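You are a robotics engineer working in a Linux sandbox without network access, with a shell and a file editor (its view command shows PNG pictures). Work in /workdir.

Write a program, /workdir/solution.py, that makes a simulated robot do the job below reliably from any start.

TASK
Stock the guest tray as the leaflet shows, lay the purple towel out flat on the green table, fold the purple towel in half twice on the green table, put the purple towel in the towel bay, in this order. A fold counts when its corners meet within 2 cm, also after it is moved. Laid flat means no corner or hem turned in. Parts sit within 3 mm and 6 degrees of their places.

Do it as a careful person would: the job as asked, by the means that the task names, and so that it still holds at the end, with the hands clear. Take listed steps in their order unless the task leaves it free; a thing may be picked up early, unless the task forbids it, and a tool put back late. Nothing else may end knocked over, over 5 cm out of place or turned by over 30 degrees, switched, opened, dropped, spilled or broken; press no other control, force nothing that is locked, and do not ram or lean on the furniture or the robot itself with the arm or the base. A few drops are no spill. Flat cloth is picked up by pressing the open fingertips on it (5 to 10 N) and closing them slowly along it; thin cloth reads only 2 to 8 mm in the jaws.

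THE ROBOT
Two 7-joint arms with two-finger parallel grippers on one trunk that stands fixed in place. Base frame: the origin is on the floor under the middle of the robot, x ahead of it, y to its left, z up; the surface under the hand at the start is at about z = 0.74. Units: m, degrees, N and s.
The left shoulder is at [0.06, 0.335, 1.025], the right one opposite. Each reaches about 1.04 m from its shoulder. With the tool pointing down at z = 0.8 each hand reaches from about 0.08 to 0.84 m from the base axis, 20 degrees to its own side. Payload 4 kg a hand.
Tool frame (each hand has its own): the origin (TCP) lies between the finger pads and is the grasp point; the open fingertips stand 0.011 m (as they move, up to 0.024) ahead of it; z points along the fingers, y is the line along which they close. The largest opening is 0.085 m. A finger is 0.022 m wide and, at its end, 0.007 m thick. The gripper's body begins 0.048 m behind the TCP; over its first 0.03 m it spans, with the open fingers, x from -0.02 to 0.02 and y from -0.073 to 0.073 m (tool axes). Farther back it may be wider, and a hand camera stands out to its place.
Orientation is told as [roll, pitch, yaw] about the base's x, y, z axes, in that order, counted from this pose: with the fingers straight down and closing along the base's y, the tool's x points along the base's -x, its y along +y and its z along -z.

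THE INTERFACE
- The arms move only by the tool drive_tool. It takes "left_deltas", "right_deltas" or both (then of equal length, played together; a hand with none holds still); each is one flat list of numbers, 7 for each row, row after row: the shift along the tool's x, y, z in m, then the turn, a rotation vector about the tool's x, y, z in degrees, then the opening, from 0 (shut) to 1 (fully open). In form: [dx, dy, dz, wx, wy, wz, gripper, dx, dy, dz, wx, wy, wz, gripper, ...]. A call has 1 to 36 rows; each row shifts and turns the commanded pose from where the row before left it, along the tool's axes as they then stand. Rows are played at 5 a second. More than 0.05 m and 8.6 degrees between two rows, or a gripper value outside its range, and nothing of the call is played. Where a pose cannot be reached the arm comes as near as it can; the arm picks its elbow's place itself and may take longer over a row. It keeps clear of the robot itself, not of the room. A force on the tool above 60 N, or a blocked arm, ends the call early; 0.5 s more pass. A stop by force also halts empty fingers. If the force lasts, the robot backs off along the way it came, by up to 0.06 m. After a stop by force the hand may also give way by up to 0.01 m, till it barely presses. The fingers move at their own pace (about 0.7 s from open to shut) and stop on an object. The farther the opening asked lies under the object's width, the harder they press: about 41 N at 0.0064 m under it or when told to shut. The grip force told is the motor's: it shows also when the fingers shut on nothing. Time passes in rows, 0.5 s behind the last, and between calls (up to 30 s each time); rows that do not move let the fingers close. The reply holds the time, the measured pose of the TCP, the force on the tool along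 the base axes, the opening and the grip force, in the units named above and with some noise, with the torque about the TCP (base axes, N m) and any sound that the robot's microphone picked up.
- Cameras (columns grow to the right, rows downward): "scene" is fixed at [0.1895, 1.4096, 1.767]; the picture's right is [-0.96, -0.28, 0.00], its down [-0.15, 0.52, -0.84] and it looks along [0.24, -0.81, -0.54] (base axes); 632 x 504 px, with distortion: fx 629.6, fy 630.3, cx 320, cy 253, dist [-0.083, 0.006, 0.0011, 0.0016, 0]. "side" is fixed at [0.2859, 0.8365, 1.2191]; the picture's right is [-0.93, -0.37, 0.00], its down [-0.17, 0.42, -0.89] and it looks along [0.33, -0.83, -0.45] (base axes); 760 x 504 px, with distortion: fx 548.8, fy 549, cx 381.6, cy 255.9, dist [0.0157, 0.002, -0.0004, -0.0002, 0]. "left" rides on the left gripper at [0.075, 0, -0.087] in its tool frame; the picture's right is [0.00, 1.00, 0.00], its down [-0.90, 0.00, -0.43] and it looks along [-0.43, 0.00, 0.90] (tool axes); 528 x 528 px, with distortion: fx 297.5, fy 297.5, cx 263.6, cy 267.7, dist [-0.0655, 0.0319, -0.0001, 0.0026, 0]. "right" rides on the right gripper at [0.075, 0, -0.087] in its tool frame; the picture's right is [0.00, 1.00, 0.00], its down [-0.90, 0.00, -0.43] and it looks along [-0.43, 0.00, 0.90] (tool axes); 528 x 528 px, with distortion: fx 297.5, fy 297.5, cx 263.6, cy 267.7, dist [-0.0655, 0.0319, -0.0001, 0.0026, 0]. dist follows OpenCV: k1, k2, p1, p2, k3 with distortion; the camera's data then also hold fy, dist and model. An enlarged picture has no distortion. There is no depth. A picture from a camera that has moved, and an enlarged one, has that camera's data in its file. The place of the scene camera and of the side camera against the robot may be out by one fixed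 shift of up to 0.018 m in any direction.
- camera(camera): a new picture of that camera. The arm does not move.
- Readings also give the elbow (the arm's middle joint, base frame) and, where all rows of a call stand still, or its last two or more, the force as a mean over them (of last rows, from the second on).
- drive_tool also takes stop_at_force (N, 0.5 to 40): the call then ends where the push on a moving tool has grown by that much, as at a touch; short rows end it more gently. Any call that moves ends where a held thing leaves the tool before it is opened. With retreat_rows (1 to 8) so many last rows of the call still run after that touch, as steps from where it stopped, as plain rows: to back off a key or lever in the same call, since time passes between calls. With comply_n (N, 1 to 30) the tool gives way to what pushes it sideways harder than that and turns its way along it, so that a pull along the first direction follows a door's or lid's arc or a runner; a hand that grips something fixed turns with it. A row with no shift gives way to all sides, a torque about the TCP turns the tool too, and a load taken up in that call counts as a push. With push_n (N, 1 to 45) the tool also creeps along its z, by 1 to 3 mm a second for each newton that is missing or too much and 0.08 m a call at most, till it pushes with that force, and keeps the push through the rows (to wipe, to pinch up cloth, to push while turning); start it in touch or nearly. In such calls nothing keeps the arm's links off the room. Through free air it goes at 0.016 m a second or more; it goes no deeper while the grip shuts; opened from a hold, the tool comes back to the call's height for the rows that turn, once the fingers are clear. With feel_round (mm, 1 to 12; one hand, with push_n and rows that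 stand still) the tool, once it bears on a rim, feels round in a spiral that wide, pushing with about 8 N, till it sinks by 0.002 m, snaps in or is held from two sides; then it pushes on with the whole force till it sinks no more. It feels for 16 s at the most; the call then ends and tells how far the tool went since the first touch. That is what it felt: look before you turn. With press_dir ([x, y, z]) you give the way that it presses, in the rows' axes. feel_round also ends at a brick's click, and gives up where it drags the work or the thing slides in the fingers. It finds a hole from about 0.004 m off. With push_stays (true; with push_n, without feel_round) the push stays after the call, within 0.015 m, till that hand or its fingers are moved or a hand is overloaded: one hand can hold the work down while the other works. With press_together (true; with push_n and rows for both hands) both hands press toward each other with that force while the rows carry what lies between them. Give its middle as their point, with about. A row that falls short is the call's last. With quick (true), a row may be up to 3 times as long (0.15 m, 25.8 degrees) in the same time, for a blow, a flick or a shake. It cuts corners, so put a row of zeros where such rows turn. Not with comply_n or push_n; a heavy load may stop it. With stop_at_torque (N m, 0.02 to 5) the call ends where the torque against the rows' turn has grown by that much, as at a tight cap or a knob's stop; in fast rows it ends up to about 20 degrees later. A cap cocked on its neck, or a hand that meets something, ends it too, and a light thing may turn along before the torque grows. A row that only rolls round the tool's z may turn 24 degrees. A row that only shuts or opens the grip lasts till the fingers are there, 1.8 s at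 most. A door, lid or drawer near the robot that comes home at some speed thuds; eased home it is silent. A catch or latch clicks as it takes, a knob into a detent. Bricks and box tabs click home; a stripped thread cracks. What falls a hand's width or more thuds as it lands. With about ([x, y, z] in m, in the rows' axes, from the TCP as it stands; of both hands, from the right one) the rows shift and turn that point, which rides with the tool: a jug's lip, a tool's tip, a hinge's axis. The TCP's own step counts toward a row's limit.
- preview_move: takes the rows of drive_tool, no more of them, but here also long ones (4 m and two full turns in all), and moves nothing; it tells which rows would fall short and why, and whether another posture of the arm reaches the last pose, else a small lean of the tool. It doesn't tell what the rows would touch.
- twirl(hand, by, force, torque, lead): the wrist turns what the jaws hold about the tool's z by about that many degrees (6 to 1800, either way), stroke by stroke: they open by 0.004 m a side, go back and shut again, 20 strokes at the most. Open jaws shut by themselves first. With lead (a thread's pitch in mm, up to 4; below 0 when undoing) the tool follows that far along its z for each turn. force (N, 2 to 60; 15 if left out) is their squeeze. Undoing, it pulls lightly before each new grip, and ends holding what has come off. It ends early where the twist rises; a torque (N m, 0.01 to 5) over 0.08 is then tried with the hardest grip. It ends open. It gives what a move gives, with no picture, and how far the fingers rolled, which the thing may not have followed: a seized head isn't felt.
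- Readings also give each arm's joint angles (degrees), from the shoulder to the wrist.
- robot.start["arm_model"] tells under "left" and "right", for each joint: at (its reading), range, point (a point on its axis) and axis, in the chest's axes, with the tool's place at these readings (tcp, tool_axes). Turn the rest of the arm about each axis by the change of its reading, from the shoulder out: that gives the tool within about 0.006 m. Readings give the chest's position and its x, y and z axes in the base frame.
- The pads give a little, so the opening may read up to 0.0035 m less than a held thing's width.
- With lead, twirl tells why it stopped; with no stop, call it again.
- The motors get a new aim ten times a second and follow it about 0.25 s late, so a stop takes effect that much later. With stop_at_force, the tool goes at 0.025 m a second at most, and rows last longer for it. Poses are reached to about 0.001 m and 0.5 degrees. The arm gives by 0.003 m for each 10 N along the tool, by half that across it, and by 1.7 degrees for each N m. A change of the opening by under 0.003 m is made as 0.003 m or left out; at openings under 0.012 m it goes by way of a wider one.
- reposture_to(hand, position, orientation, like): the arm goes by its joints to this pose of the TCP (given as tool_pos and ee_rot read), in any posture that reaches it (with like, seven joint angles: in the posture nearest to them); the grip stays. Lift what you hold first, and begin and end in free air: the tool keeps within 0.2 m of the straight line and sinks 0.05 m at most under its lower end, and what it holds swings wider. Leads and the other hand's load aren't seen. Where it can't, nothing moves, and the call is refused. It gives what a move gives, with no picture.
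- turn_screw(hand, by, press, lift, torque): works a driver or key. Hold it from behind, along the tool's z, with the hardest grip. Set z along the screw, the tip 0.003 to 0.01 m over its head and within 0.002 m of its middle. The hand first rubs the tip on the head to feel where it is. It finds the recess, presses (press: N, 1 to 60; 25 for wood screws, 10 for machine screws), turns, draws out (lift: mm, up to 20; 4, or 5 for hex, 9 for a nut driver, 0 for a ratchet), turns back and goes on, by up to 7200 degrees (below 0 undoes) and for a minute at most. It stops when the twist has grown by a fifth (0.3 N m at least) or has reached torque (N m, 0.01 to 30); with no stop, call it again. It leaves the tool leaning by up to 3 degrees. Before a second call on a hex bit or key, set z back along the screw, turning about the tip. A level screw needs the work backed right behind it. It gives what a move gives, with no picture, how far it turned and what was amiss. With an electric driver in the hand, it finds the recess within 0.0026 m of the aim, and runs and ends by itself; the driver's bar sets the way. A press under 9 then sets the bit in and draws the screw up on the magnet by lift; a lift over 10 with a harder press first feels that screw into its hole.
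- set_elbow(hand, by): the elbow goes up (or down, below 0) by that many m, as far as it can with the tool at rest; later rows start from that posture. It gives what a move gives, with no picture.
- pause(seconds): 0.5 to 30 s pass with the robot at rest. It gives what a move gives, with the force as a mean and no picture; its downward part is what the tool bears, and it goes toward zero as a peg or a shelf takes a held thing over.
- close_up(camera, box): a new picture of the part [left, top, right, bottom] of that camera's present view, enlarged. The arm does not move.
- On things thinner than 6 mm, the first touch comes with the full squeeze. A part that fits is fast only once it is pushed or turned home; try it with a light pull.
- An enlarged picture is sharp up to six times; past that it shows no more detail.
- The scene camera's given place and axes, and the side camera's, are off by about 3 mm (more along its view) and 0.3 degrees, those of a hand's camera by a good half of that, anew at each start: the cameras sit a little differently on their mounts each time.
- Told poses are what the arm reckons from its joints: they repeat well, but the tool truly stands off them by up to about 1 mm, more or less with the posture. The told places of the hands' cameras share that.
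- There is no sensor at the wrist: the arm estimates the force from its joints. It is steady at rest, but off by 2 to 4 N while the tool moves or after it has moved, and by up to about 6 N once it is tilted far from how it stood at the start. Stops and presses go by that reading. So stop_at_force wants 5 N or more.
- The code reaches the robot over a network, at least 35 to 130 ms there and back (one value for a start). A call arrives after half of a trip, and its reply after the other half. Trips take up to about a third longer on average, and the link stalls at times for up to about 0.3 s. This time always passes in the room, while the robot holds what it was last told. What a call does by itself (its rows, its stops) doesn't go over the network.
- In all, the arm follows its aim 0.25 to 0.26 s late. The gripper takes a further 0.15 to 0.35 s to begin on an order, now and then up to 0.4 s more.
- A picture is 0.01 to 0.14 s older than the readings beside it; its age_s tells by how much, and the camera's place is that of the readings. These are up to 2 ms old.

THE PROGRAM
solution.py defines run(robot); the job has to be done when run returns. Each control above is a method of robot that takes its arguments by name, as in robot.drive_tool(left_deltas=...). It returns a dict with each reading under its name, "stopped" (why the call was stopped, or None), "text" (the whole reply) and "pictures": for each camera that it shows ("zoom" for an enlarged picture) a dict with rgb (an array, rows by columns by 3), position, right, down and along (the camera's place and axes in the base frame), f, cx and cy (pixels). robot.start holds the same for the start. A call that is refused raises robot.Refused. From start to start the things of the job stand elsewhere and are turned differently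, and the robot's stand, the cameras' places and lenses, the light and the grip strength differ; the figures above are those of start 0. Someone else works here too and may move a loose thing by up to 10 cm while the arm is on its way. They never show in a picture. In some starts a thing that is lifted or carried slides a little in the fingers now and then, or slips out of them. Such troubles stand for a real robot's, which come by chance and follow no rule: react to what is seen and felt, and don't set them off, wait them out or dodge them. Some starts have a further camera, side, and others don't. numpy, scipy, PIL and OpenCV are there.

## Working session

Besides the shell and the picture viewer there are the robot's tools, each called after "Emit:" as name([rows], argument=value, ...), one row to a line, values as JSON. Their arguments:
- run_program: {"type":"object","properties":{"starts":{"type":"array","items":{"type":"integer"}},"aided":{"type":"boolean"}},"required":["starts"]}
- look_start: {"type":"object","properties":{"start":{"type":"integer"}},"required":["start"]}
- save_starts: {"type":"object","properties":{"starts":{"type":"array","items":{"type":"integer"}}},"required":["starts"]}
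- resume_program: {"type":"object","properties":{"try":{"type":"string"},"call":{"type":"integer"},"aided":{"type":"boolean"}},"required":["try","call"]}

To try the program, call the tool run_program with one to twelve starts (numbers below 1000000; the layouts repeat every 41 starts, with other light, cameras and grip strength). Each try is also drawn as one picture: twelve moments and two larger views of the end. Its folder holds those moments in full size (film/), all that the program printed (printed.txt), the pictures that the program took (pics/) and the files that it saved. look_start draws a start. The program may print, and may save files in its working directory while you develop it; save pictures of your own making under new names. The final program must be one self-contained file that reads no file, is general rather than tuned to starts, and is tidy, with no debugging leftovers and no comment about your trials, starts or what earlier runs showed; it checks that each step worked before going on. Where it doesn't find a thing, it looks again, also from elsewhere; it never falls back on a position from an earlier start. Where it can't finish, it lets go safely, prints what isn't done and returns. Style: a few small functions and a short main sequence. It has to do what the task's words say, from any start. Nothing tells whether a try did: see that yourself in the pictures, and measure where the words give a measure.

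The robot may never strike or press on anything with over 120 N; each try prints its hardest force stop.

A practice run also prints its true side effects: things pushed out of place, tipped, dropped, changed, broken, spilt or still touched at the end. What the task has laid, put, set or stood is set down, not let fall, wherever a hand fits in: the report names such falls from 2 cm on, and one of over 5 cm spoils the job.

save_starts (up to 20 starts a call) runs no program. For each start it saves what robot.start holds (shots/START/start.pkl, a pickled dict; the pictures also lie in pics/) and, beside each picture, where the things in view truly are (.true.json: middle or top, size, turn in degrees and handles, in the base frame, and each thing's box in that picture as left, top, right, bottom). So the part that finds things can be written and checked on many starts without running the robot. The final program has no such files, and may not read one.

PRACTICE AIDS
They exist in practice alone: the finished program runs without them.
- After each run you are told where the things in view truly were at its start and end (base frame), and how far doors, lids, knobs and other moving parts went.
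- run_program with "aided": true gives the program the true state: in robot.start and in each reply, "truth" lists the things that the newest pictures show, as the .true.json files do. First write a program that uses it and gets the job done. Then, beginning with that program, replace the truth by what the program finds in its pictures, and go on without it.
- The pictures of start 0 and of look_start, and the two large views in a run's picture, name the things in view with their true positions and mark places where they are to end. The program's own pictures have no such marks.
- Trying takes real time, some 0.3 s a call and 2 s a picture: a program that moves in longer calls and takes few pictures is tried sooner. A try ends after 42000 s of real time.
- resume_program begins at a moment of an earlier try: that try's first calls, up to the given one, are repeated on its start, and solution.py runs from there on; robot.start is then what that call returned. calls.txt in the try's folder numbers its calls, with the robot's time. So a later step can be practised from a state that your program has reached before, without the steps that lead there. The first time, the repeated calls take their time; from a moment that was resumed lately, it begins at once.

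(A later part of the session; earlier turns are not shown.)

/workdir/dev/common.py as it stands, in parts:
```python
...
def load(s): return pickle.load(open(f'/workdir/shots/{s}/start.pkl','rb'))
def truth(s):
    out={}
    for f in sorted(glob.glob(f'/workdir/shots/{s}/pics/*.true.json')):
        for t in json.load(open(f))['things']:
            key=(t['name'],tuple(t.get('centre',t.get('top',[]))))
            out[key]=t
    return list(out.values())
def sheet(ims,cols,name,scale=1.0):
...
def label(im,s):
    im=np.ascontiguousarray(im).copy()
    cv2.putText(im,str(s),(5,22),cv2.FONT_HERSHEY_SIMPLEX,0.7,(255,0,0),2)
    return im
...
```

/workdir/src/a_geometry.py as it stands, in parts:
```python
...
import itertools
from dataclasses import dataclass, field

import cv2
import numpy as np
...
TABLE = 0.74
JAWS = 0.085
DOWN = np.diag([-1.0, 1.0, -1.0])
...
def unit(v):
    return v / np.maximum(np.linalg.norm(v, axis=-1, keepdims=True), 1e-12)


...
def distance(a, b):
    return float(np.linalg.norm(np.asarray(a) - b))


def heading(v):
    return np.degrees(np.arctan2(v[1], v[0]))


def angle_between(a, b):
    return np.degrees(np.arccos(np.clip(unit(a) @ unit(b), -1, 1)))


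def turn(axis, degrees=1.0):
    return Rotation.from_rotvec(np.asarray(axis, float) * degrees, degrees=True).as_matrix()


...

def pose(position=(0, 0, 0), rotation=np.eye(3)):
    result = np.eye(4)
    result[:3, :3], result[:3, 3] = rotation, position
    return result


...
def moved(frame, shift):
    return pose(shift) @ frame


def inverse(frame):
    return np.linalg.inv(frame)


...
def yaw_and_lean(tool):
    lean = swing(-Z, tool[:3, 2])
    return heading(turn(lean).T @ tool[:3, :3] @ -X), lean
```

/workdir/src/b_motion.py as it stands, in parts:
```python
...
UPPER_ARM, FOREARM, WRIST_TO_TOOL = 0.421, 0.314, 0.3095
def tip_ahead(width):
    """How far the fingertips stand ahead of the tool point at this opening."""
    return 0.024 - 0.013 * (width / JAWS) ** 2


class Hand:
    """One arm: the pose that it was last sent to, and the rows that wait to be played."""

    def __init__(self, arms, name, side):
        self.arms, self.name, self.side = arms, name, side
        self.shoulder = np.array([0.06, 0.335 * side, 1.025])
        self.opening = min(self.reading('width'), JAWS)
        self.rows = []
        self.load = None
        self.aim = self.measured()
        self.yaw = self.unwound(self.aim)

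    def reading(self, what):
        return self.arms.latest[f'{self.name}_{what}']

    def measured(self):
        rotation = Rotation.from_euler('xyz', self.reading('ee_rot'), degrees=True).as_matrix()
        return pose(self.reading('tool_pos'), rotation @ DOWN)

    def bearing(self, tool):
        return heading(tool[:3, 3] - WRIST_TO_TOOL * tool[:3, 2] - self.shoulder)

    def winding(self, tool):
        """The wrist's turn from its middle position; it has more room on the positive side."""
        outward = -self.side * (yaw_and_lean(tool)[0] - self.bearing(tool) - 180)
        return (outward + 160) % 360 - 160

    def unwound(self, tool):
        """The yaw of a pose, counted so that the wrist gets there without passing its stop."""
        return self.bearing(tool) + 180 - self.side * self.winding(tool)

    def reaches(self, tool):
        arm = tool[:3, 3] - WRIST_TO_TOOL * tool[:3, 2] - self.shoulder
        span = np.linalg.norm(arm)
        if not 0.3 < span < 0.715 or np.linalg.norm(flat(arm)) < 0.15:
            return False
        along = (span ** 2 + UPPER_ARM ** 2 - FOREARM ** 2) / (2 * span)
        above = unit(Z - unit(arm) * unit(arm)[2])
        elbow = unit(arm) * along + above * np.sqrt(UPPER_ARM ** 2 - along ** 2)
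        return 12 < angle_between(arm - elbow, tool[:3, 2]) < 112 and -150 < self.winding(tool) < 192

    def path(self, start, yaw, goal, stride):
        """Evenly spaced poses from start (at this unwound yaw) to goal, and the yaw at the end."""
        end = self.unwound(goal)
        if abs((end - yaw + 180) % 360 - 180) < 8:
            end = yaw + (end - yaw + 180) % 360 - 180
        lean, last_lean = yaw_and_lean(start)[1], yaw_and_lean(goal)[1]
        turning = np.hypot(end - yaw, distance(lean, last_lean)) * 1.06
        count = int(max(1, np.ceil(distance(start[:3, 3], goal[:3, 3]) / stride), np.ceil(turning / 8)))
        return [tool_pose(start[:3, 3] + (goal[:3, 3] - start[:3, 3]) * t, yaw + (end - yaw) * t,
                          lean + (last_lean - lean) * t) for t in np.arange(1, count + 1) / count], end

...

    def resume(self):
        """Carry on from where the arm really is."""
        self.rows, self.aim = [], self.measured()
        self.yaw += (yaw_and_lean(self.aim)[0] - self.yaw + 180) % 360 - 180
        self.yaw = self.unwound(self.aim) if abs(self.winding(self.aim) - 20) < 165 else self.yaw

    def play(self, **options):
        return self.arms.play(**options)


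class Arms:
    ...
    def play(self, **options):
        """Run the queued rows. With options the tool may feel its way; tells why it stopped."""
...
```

View /workdir/view/a.png

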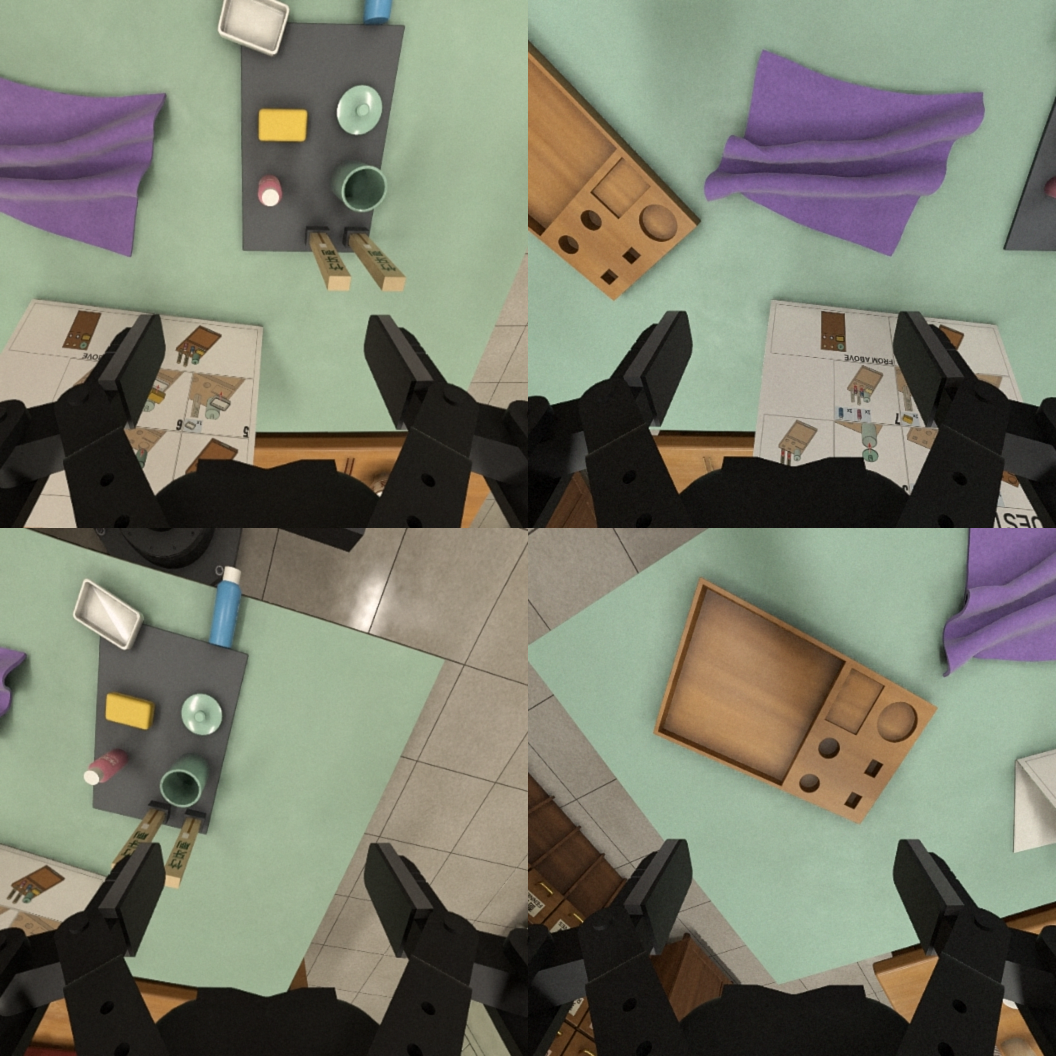

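```bash
cd /workdir; python3 - <<'E'
import re
s=open('src/b_motion.py').read()
a=s.index('class Hand:'); b=s.index('    def path(self')
s=s[:a]+'''class Hand:
    """One arm: the pose that it was last sent to, and the rows that wait to be played."""

    def __init__(self, arms, name, side):
        self.arms, self.name, self.side = arms, name, side
        self.shoulder = np.array([0.06, 0.335 * side, 1.025])
        self.opening = min(self.reading('width'), JAWS)
        self.resume()

    def reading(self, what):
        return self.arms.latest[f'{self.name}_{what}']

    def measured(self):
        rotation = Rotation.from_euler('xyz', self.reading('ee_rot'), degrees=True).as_matrix()
        return pose(self.reading('tool_pos'), rotation @ DOWN)

    def resume(self):
        """Carry on from where the arm really is."""
        self.rows, self.aim = [], self.measured()
        self.yaw = self.unwound(self.aim, self.reading('joint angles')[6])

    def posture(self, tool):
        """Bearing, span, wrist bend and wrist winding of the arm at this pose, with the elbow up."""
        arm = tool[:3, 3] - WRIST_TO_TOOL * tool[:3, 2] - self.shoulder
        span = np.linalg.norm(arm)
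        along = min((span ** 2 + UPPER_ARM ** 2 - FOREARM ** 2) / (2 * span), UPPER_ARM)
        elbow = unit(arm) * along + unit(Z - unit(arm) * unit(arm)[2]) * np.sqrt(UPPER_ARM ** 2 - along ** 2)
        hinge = np.cross(tool[:3, 2], arm - elbow) @ tool[:3, :3]
        winding = nearest_turn(self.side * (90 - heading(hinge)), 15)
        return heading(arm), span, angle_between(arm - elbow, tool[:3, 2]), winding

    def unwound(self, tool, winding=15):
        """The yaw of a pose, counted so that the wrist is wound about this much there."""
        bearing, _, _, exact = self.posture(tool)
        return nearest_turn(yaw_and_lean(tool)[0], bearing + 180 - self.side * nearest_turn(exact, winding))

    def reaches(self, tool):
        _, span, bend, winding = self.posture(tool)
        return 0.275 < span < 0.72 and 18 < bend < 110 and -158 < winding < 188

'''+s[b:]
a=s.index('    def resume(self):\n        """Carry on from where the arm really is."""\n        self.rows, self.aim = [], self.measured()\n        self.yaw +='); b=s.index('    def play(self, **options):\n        return')
s=s[:a]+s[b:]
s=s.replace('''        if abs((end - yaw + 180) % 360 - 180) < 8:
            end = yaw + (end - yaw + 180) % 360 - 180
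''','''        if abs(nearest_turn(end, yaw) - yaw) < 5:
            end = nearest_turn(end, yaw)
''')
open('src/b_motion.py','w').write(s)
s=open('src/a_geometry.py').read()
s=s.replace('''def angle_between''','''def nearest_turn(angle, to):
    """The same direction as this angle, within half a turn of another."""
    return to + (angle - to + 180) % 360 - 180


def angle_between''')
s=s.replace("from dataclasses import dataclass, field\n","from dataclasses import dataclass\nfrom functools import cached_property\n")
open('src/a_geometry.py','w').write(s)
E
cat > src/c_shapes.py <<'E'

# ---------------------------------------------------------------- shapes (sizes given in mm)

def loop(length, width, corner, height, at=(0, 0)):
    """The outline of a level rectangle with rounded corners."""
    points = []
    for quarter, (sx, sy) in enumerate([(1, 1), (-1, 1), (-1, -1), (1, -1)]):
        for angle in np.radians(90 * quarter + np.linspace(0, 90, 2 + int(min(corner, 10)))):
            points.append([at[0] + sx * (length / 2 - corner) + corner * np.cos(angle),
                           at[1] + sy * (width / 2 - corner) + corner * np.sin(angle), height])
    return np.array(points) / 1000


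def ring(diameter, height, at=(0, 0)):
    return loop(diameter, diameter, diameter / 2, height, at)


def prism(length, width, corner, bottom, top):
    return np.vstack([loop(length, width, corner, bottom), loop(length, width, corner, top)])


def lathed(*profile):
    return np.vstack([ring(diameter, height) for diameter, height in profile])


@dataclass
class Shape:
    """Convex solids, rims that are darker inside, and a colour range (hue, saturation, value)."""
    solids: list
    rims: list
    colour: tuple
    symmetry: int  # the turn after which it looks the same; 0 if round

    @cached_property
    def points(self):
        return np.vstack(self.solids)

    @cached_property
    def size(self):
        return np.ptp(self.points, axis=0)

    @cached_property
    def middle(self):
        return Z * self.size[2] / 2


def bottle(colour):
    return Shape([lathed((29.6, 0), (29.6, 67), (18, 73)), lathed((18, 73), (18, 86))], [], colour, 0)


CUP = Shape([lathed((56, 0), (56, 75))], [ring(50, 75)], ((125, 175), (0.2, 0.6), (0.08, 0.62)), 0)
LID = Shape([lathed((48, 0), (48, 8)), lathed((57, 8), (57, 11), (30, 15)), lathed((15.6, 15), (15.6, 28))], [],
            ((110, 190), (0.02, 0.32), (0.55, 1.5)), 0)
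BOX = Shape([prism(24, 18, 0.5, 0, 160)], [], ((36, 80), (0.14, 0.45), (0.4, 1.2)), 180)
DISH = Shape([prism(74, 50, 6, 0, 18)], [loop(68, 44, 3, 18)], ((0, 360), (0, 0.15), (0.55, 1.5)), 180)
SOAP = Shape([np.vstack([prism(62, 38, 5, 3, 21), prism(56, 32, 2, 0, 24)])], [], ((40, 75), (0.42, 1), (0.5, 1.5)), 180)
BLUE_BOTTLE = bottle(((178, 225), (0.25, 1), (0.3, 1.3)))
PINK_BOTTLE = bottle(((320, 375), (0.14, 0.8), (0.25, 1.3)))

TRAY_TOP = 26
CUP_HOLE, DISH_RECESS, BAY = (-62, 137), (-58, 67), (0, -70)
BOX_SLOTS, BOTTLE_HOLES = [(12, 143), (72, 143)], [(14, 67), (76, 67)]
TRAY = Shape([prism(210, 350, 0.5, 0, TRAY_TOP)],
             [ring(57.6, TRAY_TOP, CUP_HOLE), loop(75.6, 51.6, 0, TRAY_TOP, DISH_RECESS), loop(198, 198, 0, TRAY_TOP, BAY)]
             + [loop(25.6, 19.6, 0, TRAY_TOP, at) for at in BOX_SLOTS]
             + [ring(31.5, TRAY_TOP, at) for at in BOTTLE_HOLES], ((15, 44), (0.33, 0.85), (0.15, 1.1)), 360)
TOWEL_COLOUR = ((235, 300), (0.12, 1), (0.08, 1.2))
TABLE_COLOUR = ((120, 168), (0.12, 0.32), (0.45, 1.05))


def hand_blocks(width):
    """Boxes (low corner, high corner) in the tool frame that hold the gripper at this opening."""
    inner, tip = width * 500, tip_ahead(width) * 1000
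    finger = [((-11, inner, tip - 8), (11, inner + 7, tip)),
              ((-11, inner, tip - 38), (11, inner + 13, tip - 8)),
              ((-18, max(inner - 14, 0), tip - 60), (18, inner + 31, tip - 38)),
              ((-20, 0, -100), (20, 64 + inner / 4.5, -48))]
    mirrored = [((a[0], -b[1], a[2]), (b[0], -a[1], b[2])) for a, b in finger]
    behind = [((-55, -38, -125), (38, 38, -80)), ((38, -24, -122), (102, 24, -82)),
              ((-47, -47, -300), (47, 47, -125)), ((47, -45, -170), (82, 45, -138))]
    return np.array(finger + mirrored + behind) / 1000

E
cat > src/d_vision.py <<'E'

# ---------------------------------------------------------------- pictures

class View:
    """An undistorted picture from a hand camera, with a mask of where the gripper is not."""

    def __init__(self, picture, tool, width):
        lens = np.array([[picture['f'], 0, picture['cx']], [0, picture.get('fy', picture['f']), picture['cy']], [0, 0, 1]])
        self.rgb = cv2.undistort(np.float32(picture['rgb'][..., :3]) / 255, lens, np.array(picture.get('dist', [0.0] * 5)))
        self.position = np.array(picture['position'])
        self.matrix = lens @ np.array([picture['right'], picture['down'], picture['along']])
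        self.free = np.ones(self.rgb.shape[:2], np.uint8)
        for block in hand_blocks(width)[:8]:
            corners = np.array(list(itertools.product(*block.T)))
            self.fill(self.free, place(tool, corners), 0)
        self.free = cv2.erode(self.free, np.ones((7, 7), np.uint8), borderValue=0)

    def depth(self, points):
        return (points - self.position) @ self.matrix[2]

    def project(self, points):
        scaled = (points - self.position) @ self.matrix.T
        return scaled[..., :2] / np.maximum(scaled[..., 2:], 0.004)

    def on_level(self, pixels, height):
        """Where the rays through these pixels meet a level plane."""
        rays = np.insert(np.asarray(pixels, float), 2, 1, axis=-1) @ np.linalg.inv(self.matrix).T
        return self.position + rays * (height - self.position[2]) / np.minimum(rays[..., 2:], -1e-3)

    def fill(self, image, points, value):
        cv2.fillConvexPoly(image, cv2.convexHull(np.int32(np.round(self.project(points)))), value)

    def sees(self, points):
        return sample(self.free, self.project(points), cv2.INTER_NEAREST) > 0

    def table_colour(self):
        pixels = np.argwhere(self.free[::6, ::6])[:, ::-1] * 6
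        x, y, _ = self.on_level(pixels, TABLE).T
        colours = self.rgb[pixels[:, 1], pixels[:, 0]][(x > 0.3) & (x < 0.85) & (abs(y) < 0.65)]
        greenness = np.log(colours[:, 1] / (np.maximum(colours[:, 0], colours[:, 2]) + 0.02) + 0.02)
        return np.median(colours[greenness > np.percentile(greenness, 65)], axis=0)

    def coloured(self, colour):
        """The mask of the pixels within a colour range."""
        (low, high), saturation, value = colour
        hue, s, v = np.moveaxis(self.hsv, -1, 0)
        return np.float32(((hue - low) % 360 <= high - low) & (s >= saturation[0]) & (s <= saturation[1])
                          & (v >= value[0]) & (v <= value[1])) * self.free

    @cached_property
    def hsv(self):
        return cv2.cvtColor(cv2.GaussianBlur(self.rgb, (0, 0), 1.0), cv2.COLOR_RGB2HSV)

    @cached_property
    def tones(self):
        """Brightness and two colour differences; the colours weigh more, as shadows lack them."""
        mix = np.float32([[0.33, 0.34, 0.33], [1.5, -1.5, 0], [0.75, 0.75, -1.5]])
        return cv2.GaussianBlur(np.sqrt(self.rgb + 0.02) @ mix.T, (0, 0), 0.7)

    @cached_property
    def edges(self):
        """How much each pixel looks like an edge, for eight directions of its normal."""
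        across, down = (cv2.Sobel(self.tones, cv2.CV_32F, *order, scale=1 / 8) for order in ((1, 0), (0, 1)))
        total = (across ** 2 + down ** 2).sum(-1)
        maps = []
        for angle in np.float32(np.arange(8) * np.pi / 8):
            power = ((across * np.cos(angle) + down * np.sin(angle)) ** 2).sum(-1)
            maps.append(cv2.GaussianBlur((power / (total + FAINT_EDGE ** 2)) ** 2, (0, 0), 0.8) * self.free)
        return np.array(maps)


FAINT_EDGE = 0.005


def sample(image, pixels, method=cv2.INTER_LINEAR):
    grid = np.float32(pixels).reshape(-1, pixels.shape[-2] if pixels.ndim > 2 else 1, 2)
    return cv2.remap(image, grid, None, method).reshape(pixels.shape[:-1] + image.shape[2:])


def along_loop(view, corners):
    """Evenly spaced points on a closed line, and its outward normals in the picture."""
    corners = np.vstack([corners, corners[:1]])
    pixels = view.project(corners)
    sides = np.diff(pixels, axis=0)
    run = np.concatenate([[0], np.cumsum(np.linalg.norm(sides, axis=1) + 1e-6)])
    count = int(np.clip(run[-1] / 3, 8, 150))
    stations = (np.arange(count) + 0.5) * run[-1] / count
    side = np.searchsorted(run, stations) - 1
    part = ((stations - run[side]) / np.diff(run)[side])[:, None]
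    depth = np.maximum(view.depth(corners), 0.004)[:, None]
    part = part * depth[side] / (part * depth[side] + (1 - part) * depth[side + 1])
    sense = np.sign(cv2.contourArea(np.float32(pixels), True))
    return corners[side] + part * (corners[side + 1] - corners[side]), unit(sides[side, ::-1] * (sense, -sense))


def outline(shape, frame, view):
    """The edges of a shape in a view: points, picture normals and whether each lies on a rim."""
    found, covers = [], []
    for solid in sorted((place(frame, solid) for solid in shape.solids), key=lambda s: distance(s.mean(0), view.position)):
        pixels = np.float32(view.project(solid))
        hull = cv2.convexHull(pixels, returnPoints=False)[:, 0]
        points, normals = along_loop(view, solid[hull])
        shown = np.array([all(cv2.pointPolygonTest(cover, tuple(pixel), True) < -1 for cover in covers)
                          for pixel in view.project(points)])
        found.append((points[shown], normals[shown], np.zeros(shown.sum(), bool)))
        covers.append(pixels[hull])
    if unit(view.position - place(frame, 2 * shape.middle)) @ frame[:3, 2] > 0.15:
        for rim in shape.rims:
            points, normals = along_loop(view, place(frame, rim))
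            found.append((points, normals, np.ones(len(points), bool)))
    return [np.concatenate(column) for column in zip(*found)]


def nearest_edges(view, pixels, normals, on_rim, reach):
    """How far along each normal the picture's edge lies, in pixels, and how clear it is (0 to 1)."""
    steps = np.arange(-reach - 1, reach + 1.1, 0.5)
    lines = pixels[:, None] + normals[:, None] * steps[:, None]
    sideways = normals[:, None, ::-1] * (1, -1)
    profile = sum(sample(view.tones, lines + sideways * side) for side in (-1, 0, 1)) / 3
    slope = profile[:, 2:] - profile[:, :-2]
    strength = np.where(on_rim[:, None], np.maximum(slope[..., 0], 0), np.linalg.norm(slope, axis=-1))
    before, here, after, steps = strength[:, :-2], strength[:, 1:-1], strength[:, 2:], steps[2:-2]
    clarity = here / (here + 3 * FAINT_EDGE) * (here >= before) * (here > after)
    best = np.arange(len(pixels)), np.argmax(clarity * np.exp(-0.5 * (steps / reach) ** 2), axis=1)
    bend = np.minimum(before + after - 2 * here, -1e-9)[best]
    return steps[best[1]] + np.clip(0.25 * (before - after)[best] / bend, -0.25, 0.25), clarity[best] ** 2


def refine(shape, frame, views, slack, reaches=(4, 3, 3, 2, 2, 1.5, 1.5), hidden=None):
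    """Fit a shape's edges to the pictures. Slack: how far it may shift (mm) and turn, per base axis."""
    stiffness = 1 / np.square(np.concatenate([np.array(slack[:3]) / 1000, np.radians(slack[3:])]))
    change = np.zeros(6)
    for reach in reaches:
        middle = place(frame, shape.middle)
        system, pull = np.diag(stiffness), -stiffness * change
        for view in views:
            points, normals, on_rim = outline(shape, frame, view)
            pixels = view.project(points)
            offsets, weights = nearest_edges(view, pixels, normals, on_rim, reach)
            weights *= view.sees(points) / (1 + (2.5 * offsets / reach) ** 2) ** 2
            if hidden is not None:
                weights *= sample(hidden, pixels, cv2.INTER_NEAREST) == 0
            gain = (normals @ view.matrix[:2] - (normals * pixels).sum(1)[:, None] * view.matrix[2]) / view.depth(points)[:, None]
            gain = np.hstack([gain, np.cross(points - middle, gain)])
            system, pull = system + gain.T @ (gain * weights[:, None]), pull + gain.T @ (offsets * weights)
        step = np.linalg.solve(system, pull)
        change += step
        frame = pose(middle + step[:3], turn(np.degrees(step[3:]))) @ pose(-middle) @ frame
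    return frame


def likeness(shape, frame, views, shifts, tints):
    """How well the pictures show the shape's edges and colour (0 to 1), for each shift of it."""
    edge, tint, weight = 0, 0, 1e-9
    middle = place(frame, shape.middle)
    for view, colour in zip(views, tints):
        if view.depth(middle) < 0.03:
            continue
        points, normals, on_rim = outline(shape, frame, view)
        pixels = view.project(points + shifts[:, None])
        directions = np.int32(np.round(np.arctan2(normals[:, 1], normals[:, 0]) / np.pi * 8)) % 8
        columns, rows = np.moveaxis(np.int32(np.clip(np.round(pixels), 0, np.array(colour.shape[::-1]) - 1)), -1, 0)
        seen = view.free[rows, columns].mean(1)
        inner = view.project((points[~on_rim] + 0.35 * (middle - points[~on_rim]))[::2] + shifts[:, None])
        trust = seen ** 2 / view.depth(middle)
        edge = edge + trust * view.edges[directions, rows, columns].mean(1) / np.maximum(seen, 0.6)
        tint = tint + trust * np.minimum(sample(colour, inner).mean(1) / np.maximum(seen, 0.6) / 0.6, 1)
        weight = weight + trust
    return edge / weight * (0.25 + 0.75 * tint / weight) * np.ones(len(shifts))

E
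cat > dev/lib.py <<'E'
import sys,glob,types
sys.path.insert(0,'/workdir/dev')
from common import load,truth,sheet,label
import pickle, time
exec(''.join(open(f).read() for f in sorted(glob.glob('/workdir/src/*.py'))))
np.set_printoptions(precision=4,suppress=True,linewidth=200)
def draw(view,items,scale=2,crop=None,im=None):
    im=cv2.resize(np.uint8(np.clip(view.rgb,0,1)*255),None,fx=scale,fy=scale,interpolation=cv2.INTER_CUBIC)
    for shape,frame in items:
        p,n,r=outline(shape,frame,view)
        for (u,v),s in zip(view.project(p),view.sees(p)):
            if abs(u)<2000 and abs(v)<2000: cv2.circle(im,(int(round((u+.5)*scale-.5)),int(round((v+.5)*scale-.5))),1 if scale>2 else 0,(255,0,0) if s else (0,0,255),-1)
    if crop is not None:
        c,h=crop; u,v=(view.project(c)*scale).astype(int); h=int(h*scale)
        im=cv2.copyMakeBorder(im,h,h,h,h,cv2.BORDER_CONSTANT); u=np.clip(u,0,im.shape[1]-2*h); v=np.clip(v,0,im.shape[0]-2*h); im=im[v:v+2*h,u:u+2*h]
    return im
def balance(v,g=None):
    g=np.float32((0.6,0.75,0.66)/v.table_colour()) if g is None else g
    v.rgb=v.rgb*g; return g
def show(T): 
    return '%s yaw %.2f tilt %.2f'%(np.round(T[:3,3]*1000,2),heading(T[:3,0]),angle_between(T[:3,2],Z))
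E
cat > dev/t1.py <<'E'
from lib import *
d=pickle.load(open('runs/005_start0/e1.pkl','rb'))
T0=pose((0.596,-0.404,0.74),turn(Z,20))
ims=[]
for p in d:
    if p['hand']!='right' or p['f']>300: continue
    v=View(p,pose(*p['pose']),JAWS); balance(v)
    t=time.time(); T=refine(TRAY,T0,[v],(10,10,10,.3,.3,3),(6,4,3,3,2,2,1.5,1.5)); print(show(T),time.time()-t)
    im=draw(v,[(TRAY,T)],2); im[cv2.resize(v.free,None,fx=2,fy=2)==0,2]=120; ims.append(im)
sheet(ims[:1],1,'view/a.png')
E
python3 dev/t1.py
```

```text
[ 596.55 -404.68  740.52] yaw 19.67 tilt 0.42 0.02945685386657715
[ 594.32 -405.06  740.51] yaw 19.66 tilt 0.26 0.021115541458129883
[ 594.22 -402.86  741.15] yaw 19.75 tilt 0.21 0.021244287490844727
[ 596.54 -402.54  741.16] yaw 19.71 tilt 0.24 0.01979374885559082
[ 596.61 -402.57  741.16] yaw 19.70 tilt 0.24 0.021409988403320312
[ 596.61 -402.57  741.06] yaw 19.70 tilt 0.24 0.019762754440307617
[ 596.6  -402.55  741.05] yaw 19.70 tilt 0.24 0.02218484878540039
[ 596.6  -402.58  741.14] yaw 19.70 tilt 0.24 0.02042222023010254
```

View /workdir/view/a.png

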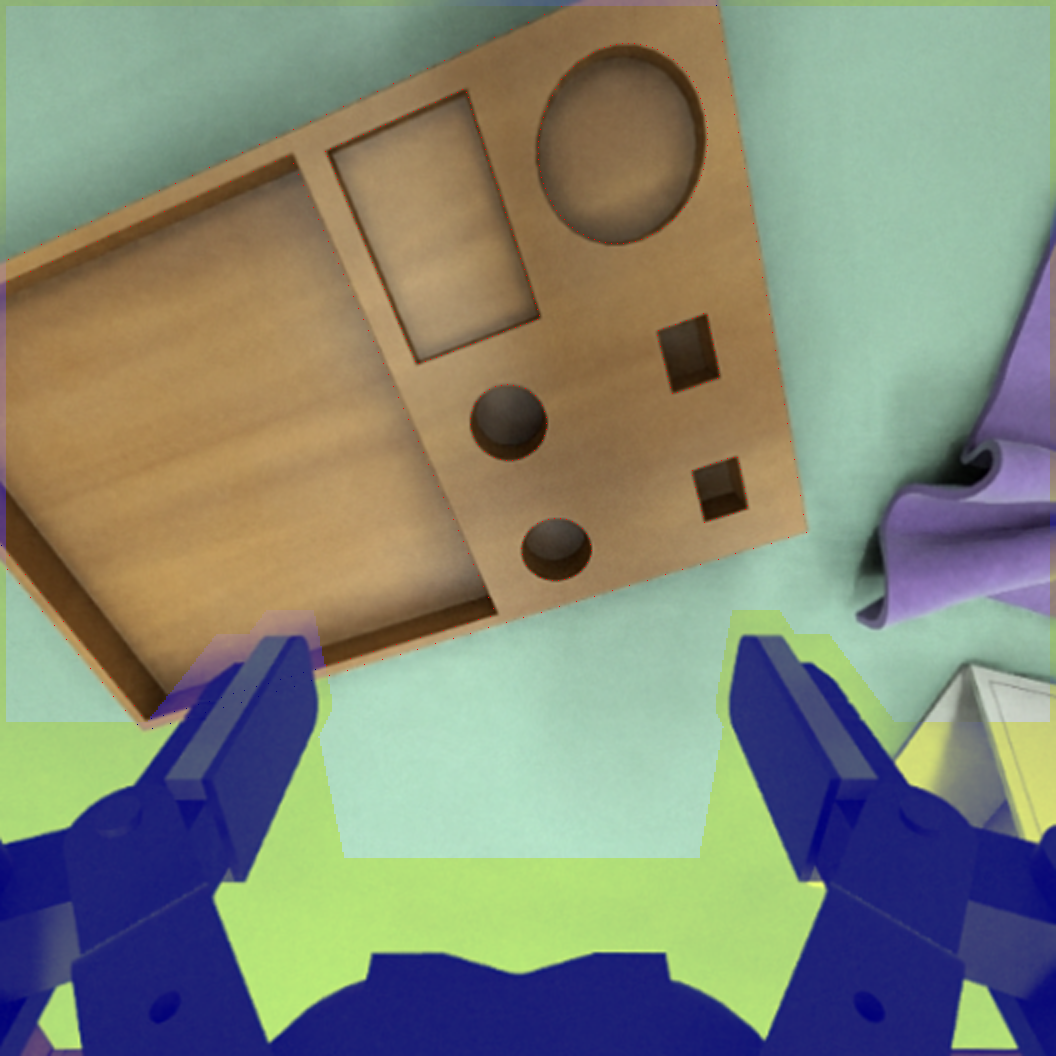

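```bash
cd /workdir; cat > dev/t2.py <<'E'
from lib import *
from scipy.optimize import least_squares
d=pickle.load(open('runs/005_start0/e1.pkl','rb'))
T0=pose((0.596,-0.404,0.74),turn(Z,20))
res={}
g=None
for p in d[:12]:
    if p['hand']!='right': continue
    v=View(p,pose(*p['pose']),JAWS); g=balance(v,g)
    T=refine(TRAY,T0,[v],(10,10,10,.3,.3,3),(8,6,4,3,3,2,2,1.5,1.5)); print(round(p['f']),show(T))
    for k,rim in enumerate(TRAY.rims+[loop(210,350,0,26)]):
        P,N=along_loop(v,place(T,rim)); uv=v.project(P)
        off,w=nearest_edges(v,uv,N,np.full(len(P),k<7),2)
        w=w*v.sees(P)
        Q=place(inverse(T),v.on_level(uv+N*off[:,None],P[:,2:3]))-place(inverse(T),P)
        L=place(inverse(T),P)-(rim.max(0)+rim.min(0))/2; hs=np.ptp(rim,axis=0)[:2]/2
        if len(rim)>10: n=unit(L)[:,:2]
        else: 
            i=np.argmax(abs(L[:,:2])/hs,axis=1); n=np.eye(2)[i]*np.sign(L[:,:2])
        e=(Q[:,:2]*n).sum(1)*1000
        res.setdefault(k,[]).append(np.c_[n,e,w])
for k,r in res.items():
    r=np.vstack(r); r=r[r[:,3]>0.25]
    A=np.c_[r[:,:2],r[:,:2]**2]
    s=least_squares(lambda x:A@x-r[:,2],np.zeros(4),loss='cauchy',f_scale=.2)
    print(k,len(r),'shift',s.x[:2].round(2),'grow',(2*s.x[2:]).round(2),'rms',np.median(abs(s.fun)).round(2))
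d=pickle.load(open('runs/012_start0/e8.pkl','rb'))
tr={t['name']:t for t in truth(0)}
ims=[]
for name,S in [('green cup lid',LID),('yellow soap bar',SOAP),('green rinsing cup',CUP),('body wash bottle',PINK_BOTTLE),('white soap dish',DISH)]:
    for w in('top','held','side'):
        p=d[name+' '+w]; ims.append(label(cv2.resize(p['rgb'],(400,400*p['rgb'].shape[0]//p['rgb'].shape[1])),name+' '+w+' %d'%p['f']))
sheet(ims,6,'view/a.png',0.75)
E
python3 dev/t2.py; cat dev/e8.py
```

```text
298 [ 596.56 -404.69  740.51] yaw 19.67 tilt 0.42
460 [ 596.6  -404.64  741.37] yaw 19.62 tilt 0.28
298 [ 594.31 -405.06  740.52] yaw 19.66 tilt 0.26
460 [ 594.51 -405.1   741.25] yaw 19.66 tilt 0.14
298 [ 594.21 -402.85  741.14] yaw 19.75 tilt 0.20
460 [ 594.06 -402.92  741.53] yaw 19.72 tilt 0.24
298 [ 596.53 -402.53  741.18] yaw 19.70 tilt 0.25
460 [ 596.43 -402.5   741.66] yaw 19.69 tilt 0.28
0 698 shift [ 0.1  -0.94] grow [0.12 0.25] rms 0.08
1 1030 shift [0.07 0.16] grow [0.35 0.57] rms 0.08
2 365 shift [0.01 0.93] grow [0.24 1.18] rms 0.11
3 401 shift [0.03 0.04] grow [-0.27 -0.26] rms 0.07
4 364 shift [ 0.05 -0.  ] grow [-0.17 -0.21] rms 0.06
5 432 shift [-0.08  0.04] grow [0.23 0.05] rms 0.06
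6 388 shift [-0.09 -0.  ] grow [0.3  0.12] rms 0.07
7 550 shift [0.   0.61] grow [-0.16  0.57] rms 0.08
def run(robot):
    b=Bot(robot); getcams(b); T=b.r.start['truth']; pics={}
    def keep(n,p): p['pose']=b.pose('left'); pics[n]=p
    R=rpy(0,0,-90)
    b.go(right=[([0.55,-0.40,0.90],R)],left=[([0.42,0.45,0.93],rpy(0,0,20))])
    p0=b.pose('right')[0]
    def step(d,tag,n=1):
        b.call('drive_tool',right_deltas=[*map(float,R.T@V(d)/n),0,0,0,1]*n); step.c=step.c+V(d)
        print(tag,'cmd',np.round(step.c*1e3,1),'err',np.round((b.pose('right')[0]-p0-step.c)*1e3,1),b.last['right_ee_rot'],b.last['right_force'])
    step.c=np.zeros(3)
    for i in range(6): step([0.0004,0,0],'x+')
    for i in range(7): step([-0.0004,0,0],'x-')
    for i in range(5): step([0,0.0004,0],'y+')
    for i in range(6): step([0,-0.0004,0],'y-')
    step([0,0,-0.01],'down'); step([0,0,-0.01],'down'); step([0.0005,0,-0.005],'down x+'); step([0,0.0005,-0.005],'down y+'); step([0,0,-0.01],'down slow',5); step([-0.0005,0,-0.005],'down x-'); step([0,-0.0005,-0.005],'down y-')
    step([0,0,0.02],'up'); step([0,0,-0.02],'down'); step([0.02,0,0.02],'upx'); step([-0.02,0,0],'x');step([0,0,-0.02],'down')
    step([0,0.02,0.02],'upy'); step([0,-0.02,0],'y');step([0,0,-0.02],'down'); step([0,0,-0.02],'down',10)
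    b.go(right=[([0.5,-0.45,1.0],R)])
    keep('hand_a',zoom_at(b,'side',V([0.42,0.45,1.02]),0.13))
    b.go(left=[([0.42,0.45,0.93],rpy(0,0,110))]); keep('hand_b',zoom_at(b,'side',V([0.42,0.45,1.02]),0.13))
    b.go(left=[([0.42,0.45,0.93],rpy(0,0,110),0.3)]); keep('hand_c',zoom_at(b,'side',V([0.42,0.45,1.02]),0.13))
    R=rpy(0,0,0)
    for name,z,w,yaw in (('green cup lid',0.787,0.008,20),('yellow soap bar',0.772,0.060,-2),('green rinsing cup',0.815,0.054,90),('body wash bottle',0.832,0.016,0),('white soap dish',0.768,0.072,140)):
        c=V([t for t in T if t['name']==name][0]['centre']); R=rpy(0,0,yaw); g=min(1,(w+0.024)/0.085)
        b.go(left=[(flat(c)+0.95*Z,R,g),(flat(c)+(z+0.06)*Z,R)]); keep(name+' top',b.shot('left',[132,130,396,394]))
        b.go(left=[(flat(c)+z*Z,R),(flat(c)+z*Z,R,w/0.085,1)],step=0.02); print(name,b.last['left_width'],b.last['left_grip_force'],b.last['left_force'])
        b.go(left=[(flat(c)+0.97*Z,R),([0.42,0.55,1.05],R)]); print(name,b.last['left_width'],b.last['left_grip_force'])
        keep(name+' held',b.shot('left')); keep(name+' side',zoom_at(b,'side',V([0.42,0.55,1.02]),0.05))
        b.go(left=[(flat(c)+0.97*Z,R),(flat(c)+(z+0.02)*Z,R),(flat(c)+z*Z,R,None,3),(flat(c)+z*Z,R,g,1),(flat(c)+0.95*Z,R)])
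    pickle.dump(pics,open('e8.pkl','wb'))
```

View /workdir/view/a.png

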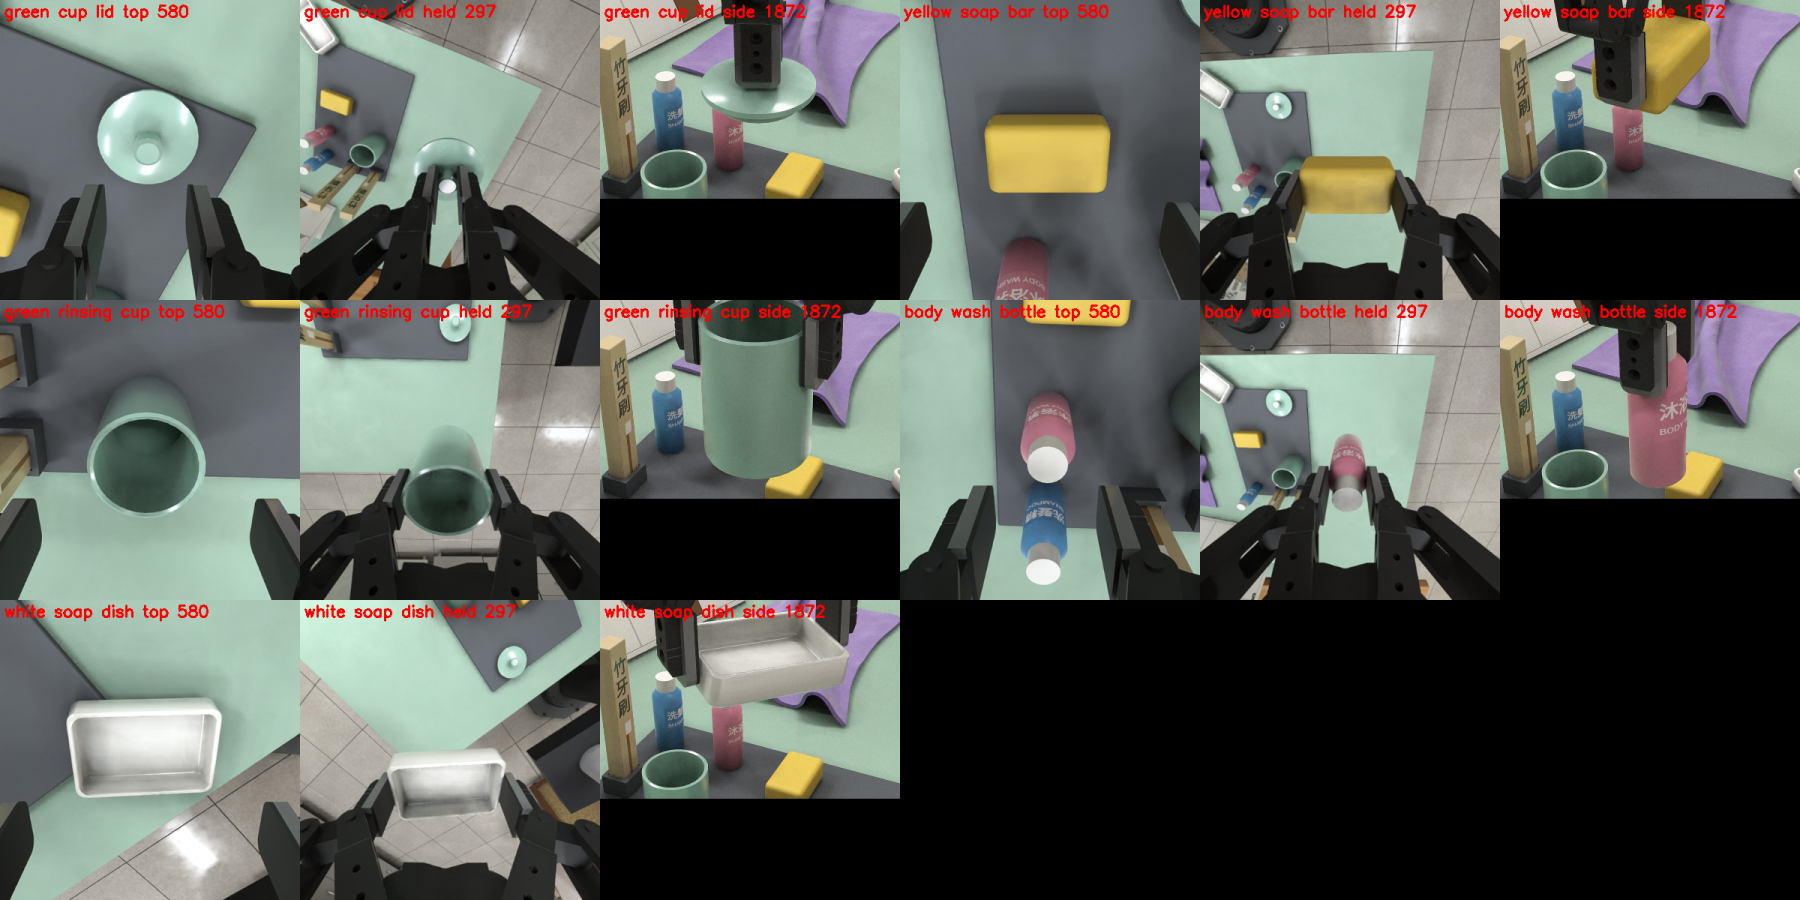

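```bash
cd /workdir; python3 - <<'E'
s=open('src/c_shapes.py').read()
s=s.replace("(-62, 137), (-58, 67), (0, -70)","(-62, 135), (-58, 66), (0, -70)").replace("[(12, 143), (72, 143)], [(14, 67), (76, 67)]","[(12, 142), (72, 142)], [(14, 66), (76, 66)]")
open('src/c_shapes.py','w').write(s)
E
python3 dev/t2.py | tail -16; cat > dev/t3.py <<'E'
from lib import *
d=pickle.load(open('runs/012_start0/e8.pkl','rb'))
tr={t['name']:t for t in truth(0)}
ims=[]
for name,S,z in [('green cup lid',LID,.787),('yellow soap bar',SOAP,.772),('green rinsing cup',CUP,.815),('body wash bottle',PINK_BOTTLE,.832),('white soap dish',DISH,.768)]:
    t=tr[name]; T0=pose(t['centre'],turn(Z,t['yaw']+90*0))@pose(-S.middle)
    p=d[name+' top']; v=View(p,pose(*p['pose']),JAWS); v.free[:]=1; v.rgb*=1.0
    T=refine(S,T0,[v],(10,10,10,10,10,10),(12,8,6,4,3,3,2,2,1.5,1.5)); print(name,show(T0),'->',show(T))
    ims.append(draw(v,[(S,T)],3,(place(T,S.middle),75 if S is not CUP and S is not DISH else 100))); ims[-1]=cv2.resize(ims[-1],(450,450)) if 0 else ims[-1]
    ims[-1]=draw(v,[(S,T)],2,(place(T,S.middle),140))
for name,S,z in [('green cup lid',LID,.787),('yellow soap bar',SOAP,.772),('body wash bottle',PINK_BOTTLE,.832)]:
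    p=d[name+' side']; tool=pose(*p['pose']); v=View(p,pose((5,5,5)),JAWS)
    T0=pose(tool[:3,3]+Z*(0.747-z),turn(Z,heading(tool[:3,1])))
    # rigid shift only
    best=None
    sh=np.array([(x,0,zz) for x in np.arange(-.024,.024,.0005) for zz in np.arange(-.024,.024,.0005)])
    sc=likeness(S,T0,[v],sh,[np.ones_like(v.free,'f')]); T=moved(T0,sh[sc.argmax()])
    T=refine(S,T,[v],(10,10,10,1,1,1),(6,4,3,3,2,2,1.5,1.5)); print(name,show(T0),'->',show(T))
    ims.append(draw(v,[(S,T)],2,(place(T,S.middle),140)))
sheet(ims,4,'view/a.png',0.8)
E
python3 dev/t3.py
```

```text
298 [ 596.22 -403.76  740.77] yaw 19.63 tilt 0.32
460 [ 596.28 -403.71  741.36] yaw 19.61 tilt 0.33
298 [ 594.   -404.15  740.67] yaw 19.65 tilt 0.18
460 [ 594.14 -404.1   741.18] yaw 19.65 tilt 0.20
298 [ 593.67 -401.78  740.79] yaw 19.65 tilt 0.18
460 [ 593.53 -401.87  741.17] yaw 19.66 tilt 0.24
298 [ 596.13 -401.56  741.23] yaw 19.64 tilt 0.27
460 [ 596.09 -401.53  741.65] yaw 19.69 tilt 0.39
0 755 shift [ 0.04 -0.05] grow [0.1  0.31] rms 0.06
1 1031 shift [0.04 0.08] grow [0.3  0.55] rms 0.08
2 546 shift [0.03 0.36] grow [0.18 0.48] rms 0.07
3 401 shift [-0.03  0.01] grow [-0.26 -0.25] rms 0.06
4 364 shift [0.03 0.03] grow [-0.14 -0.18] rms 0.06
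5 432 shift [-0.11 -0.01] grow [0.24 0.07] rms 0.06
6 388 shift [-0.09 -0.02] grow [0.32 0.13] rms 0.06
7 561 shift [0.01 0.  ] grow [-0.18 -0.22] rms 0.06
green cup lid [408. 394. 747.] yaw 3.00 tilt 0.00 -> [404.67 390.41 750.91] yaw 5.28 tilt 1.72
yellow soap bar [492. 306. 747.] yaw -92.00 tilt 0.00 -> [490.04 303.57 746.81] yaw -92.08 tilt 0.34
green rinsing cup [565.  404.  746.5] yaw -92.00 tilt 0.00 -> [566.63 400.77 748.26] yaw -84.13 tilt 0.10
body wash bottle [571. 289. 747.] yaw -92.00 tilt 0.00 -> [572.61 287.09 734.86] yaw -91.24 tilt 2.99
white soap dish [366. 254. 746.] yaw 50.00 tilt 0.00 -> [367.75 253.39 746.01] yaw 50.92 tilt 1.70
green cup lid [ 419.4  548.9 1010.6] yaw 110.00 tilt 0.00 -> [ 415.8   549.25 1019.87] yaw 110.09 tilt 0.65
yellow soap bar [ 420.5  551.4 1024. ] yaw 87.80 tilt 0.00 -> [ 419.22  548.3  1030.34] yaw 88.20 tilt 0.49
body wash bottle [419.1 550.3 965.2] yaw 90.10 tilt 0.00 -> [416.58 550.25 977.71] yaw 90.08 tilt 0.63
```

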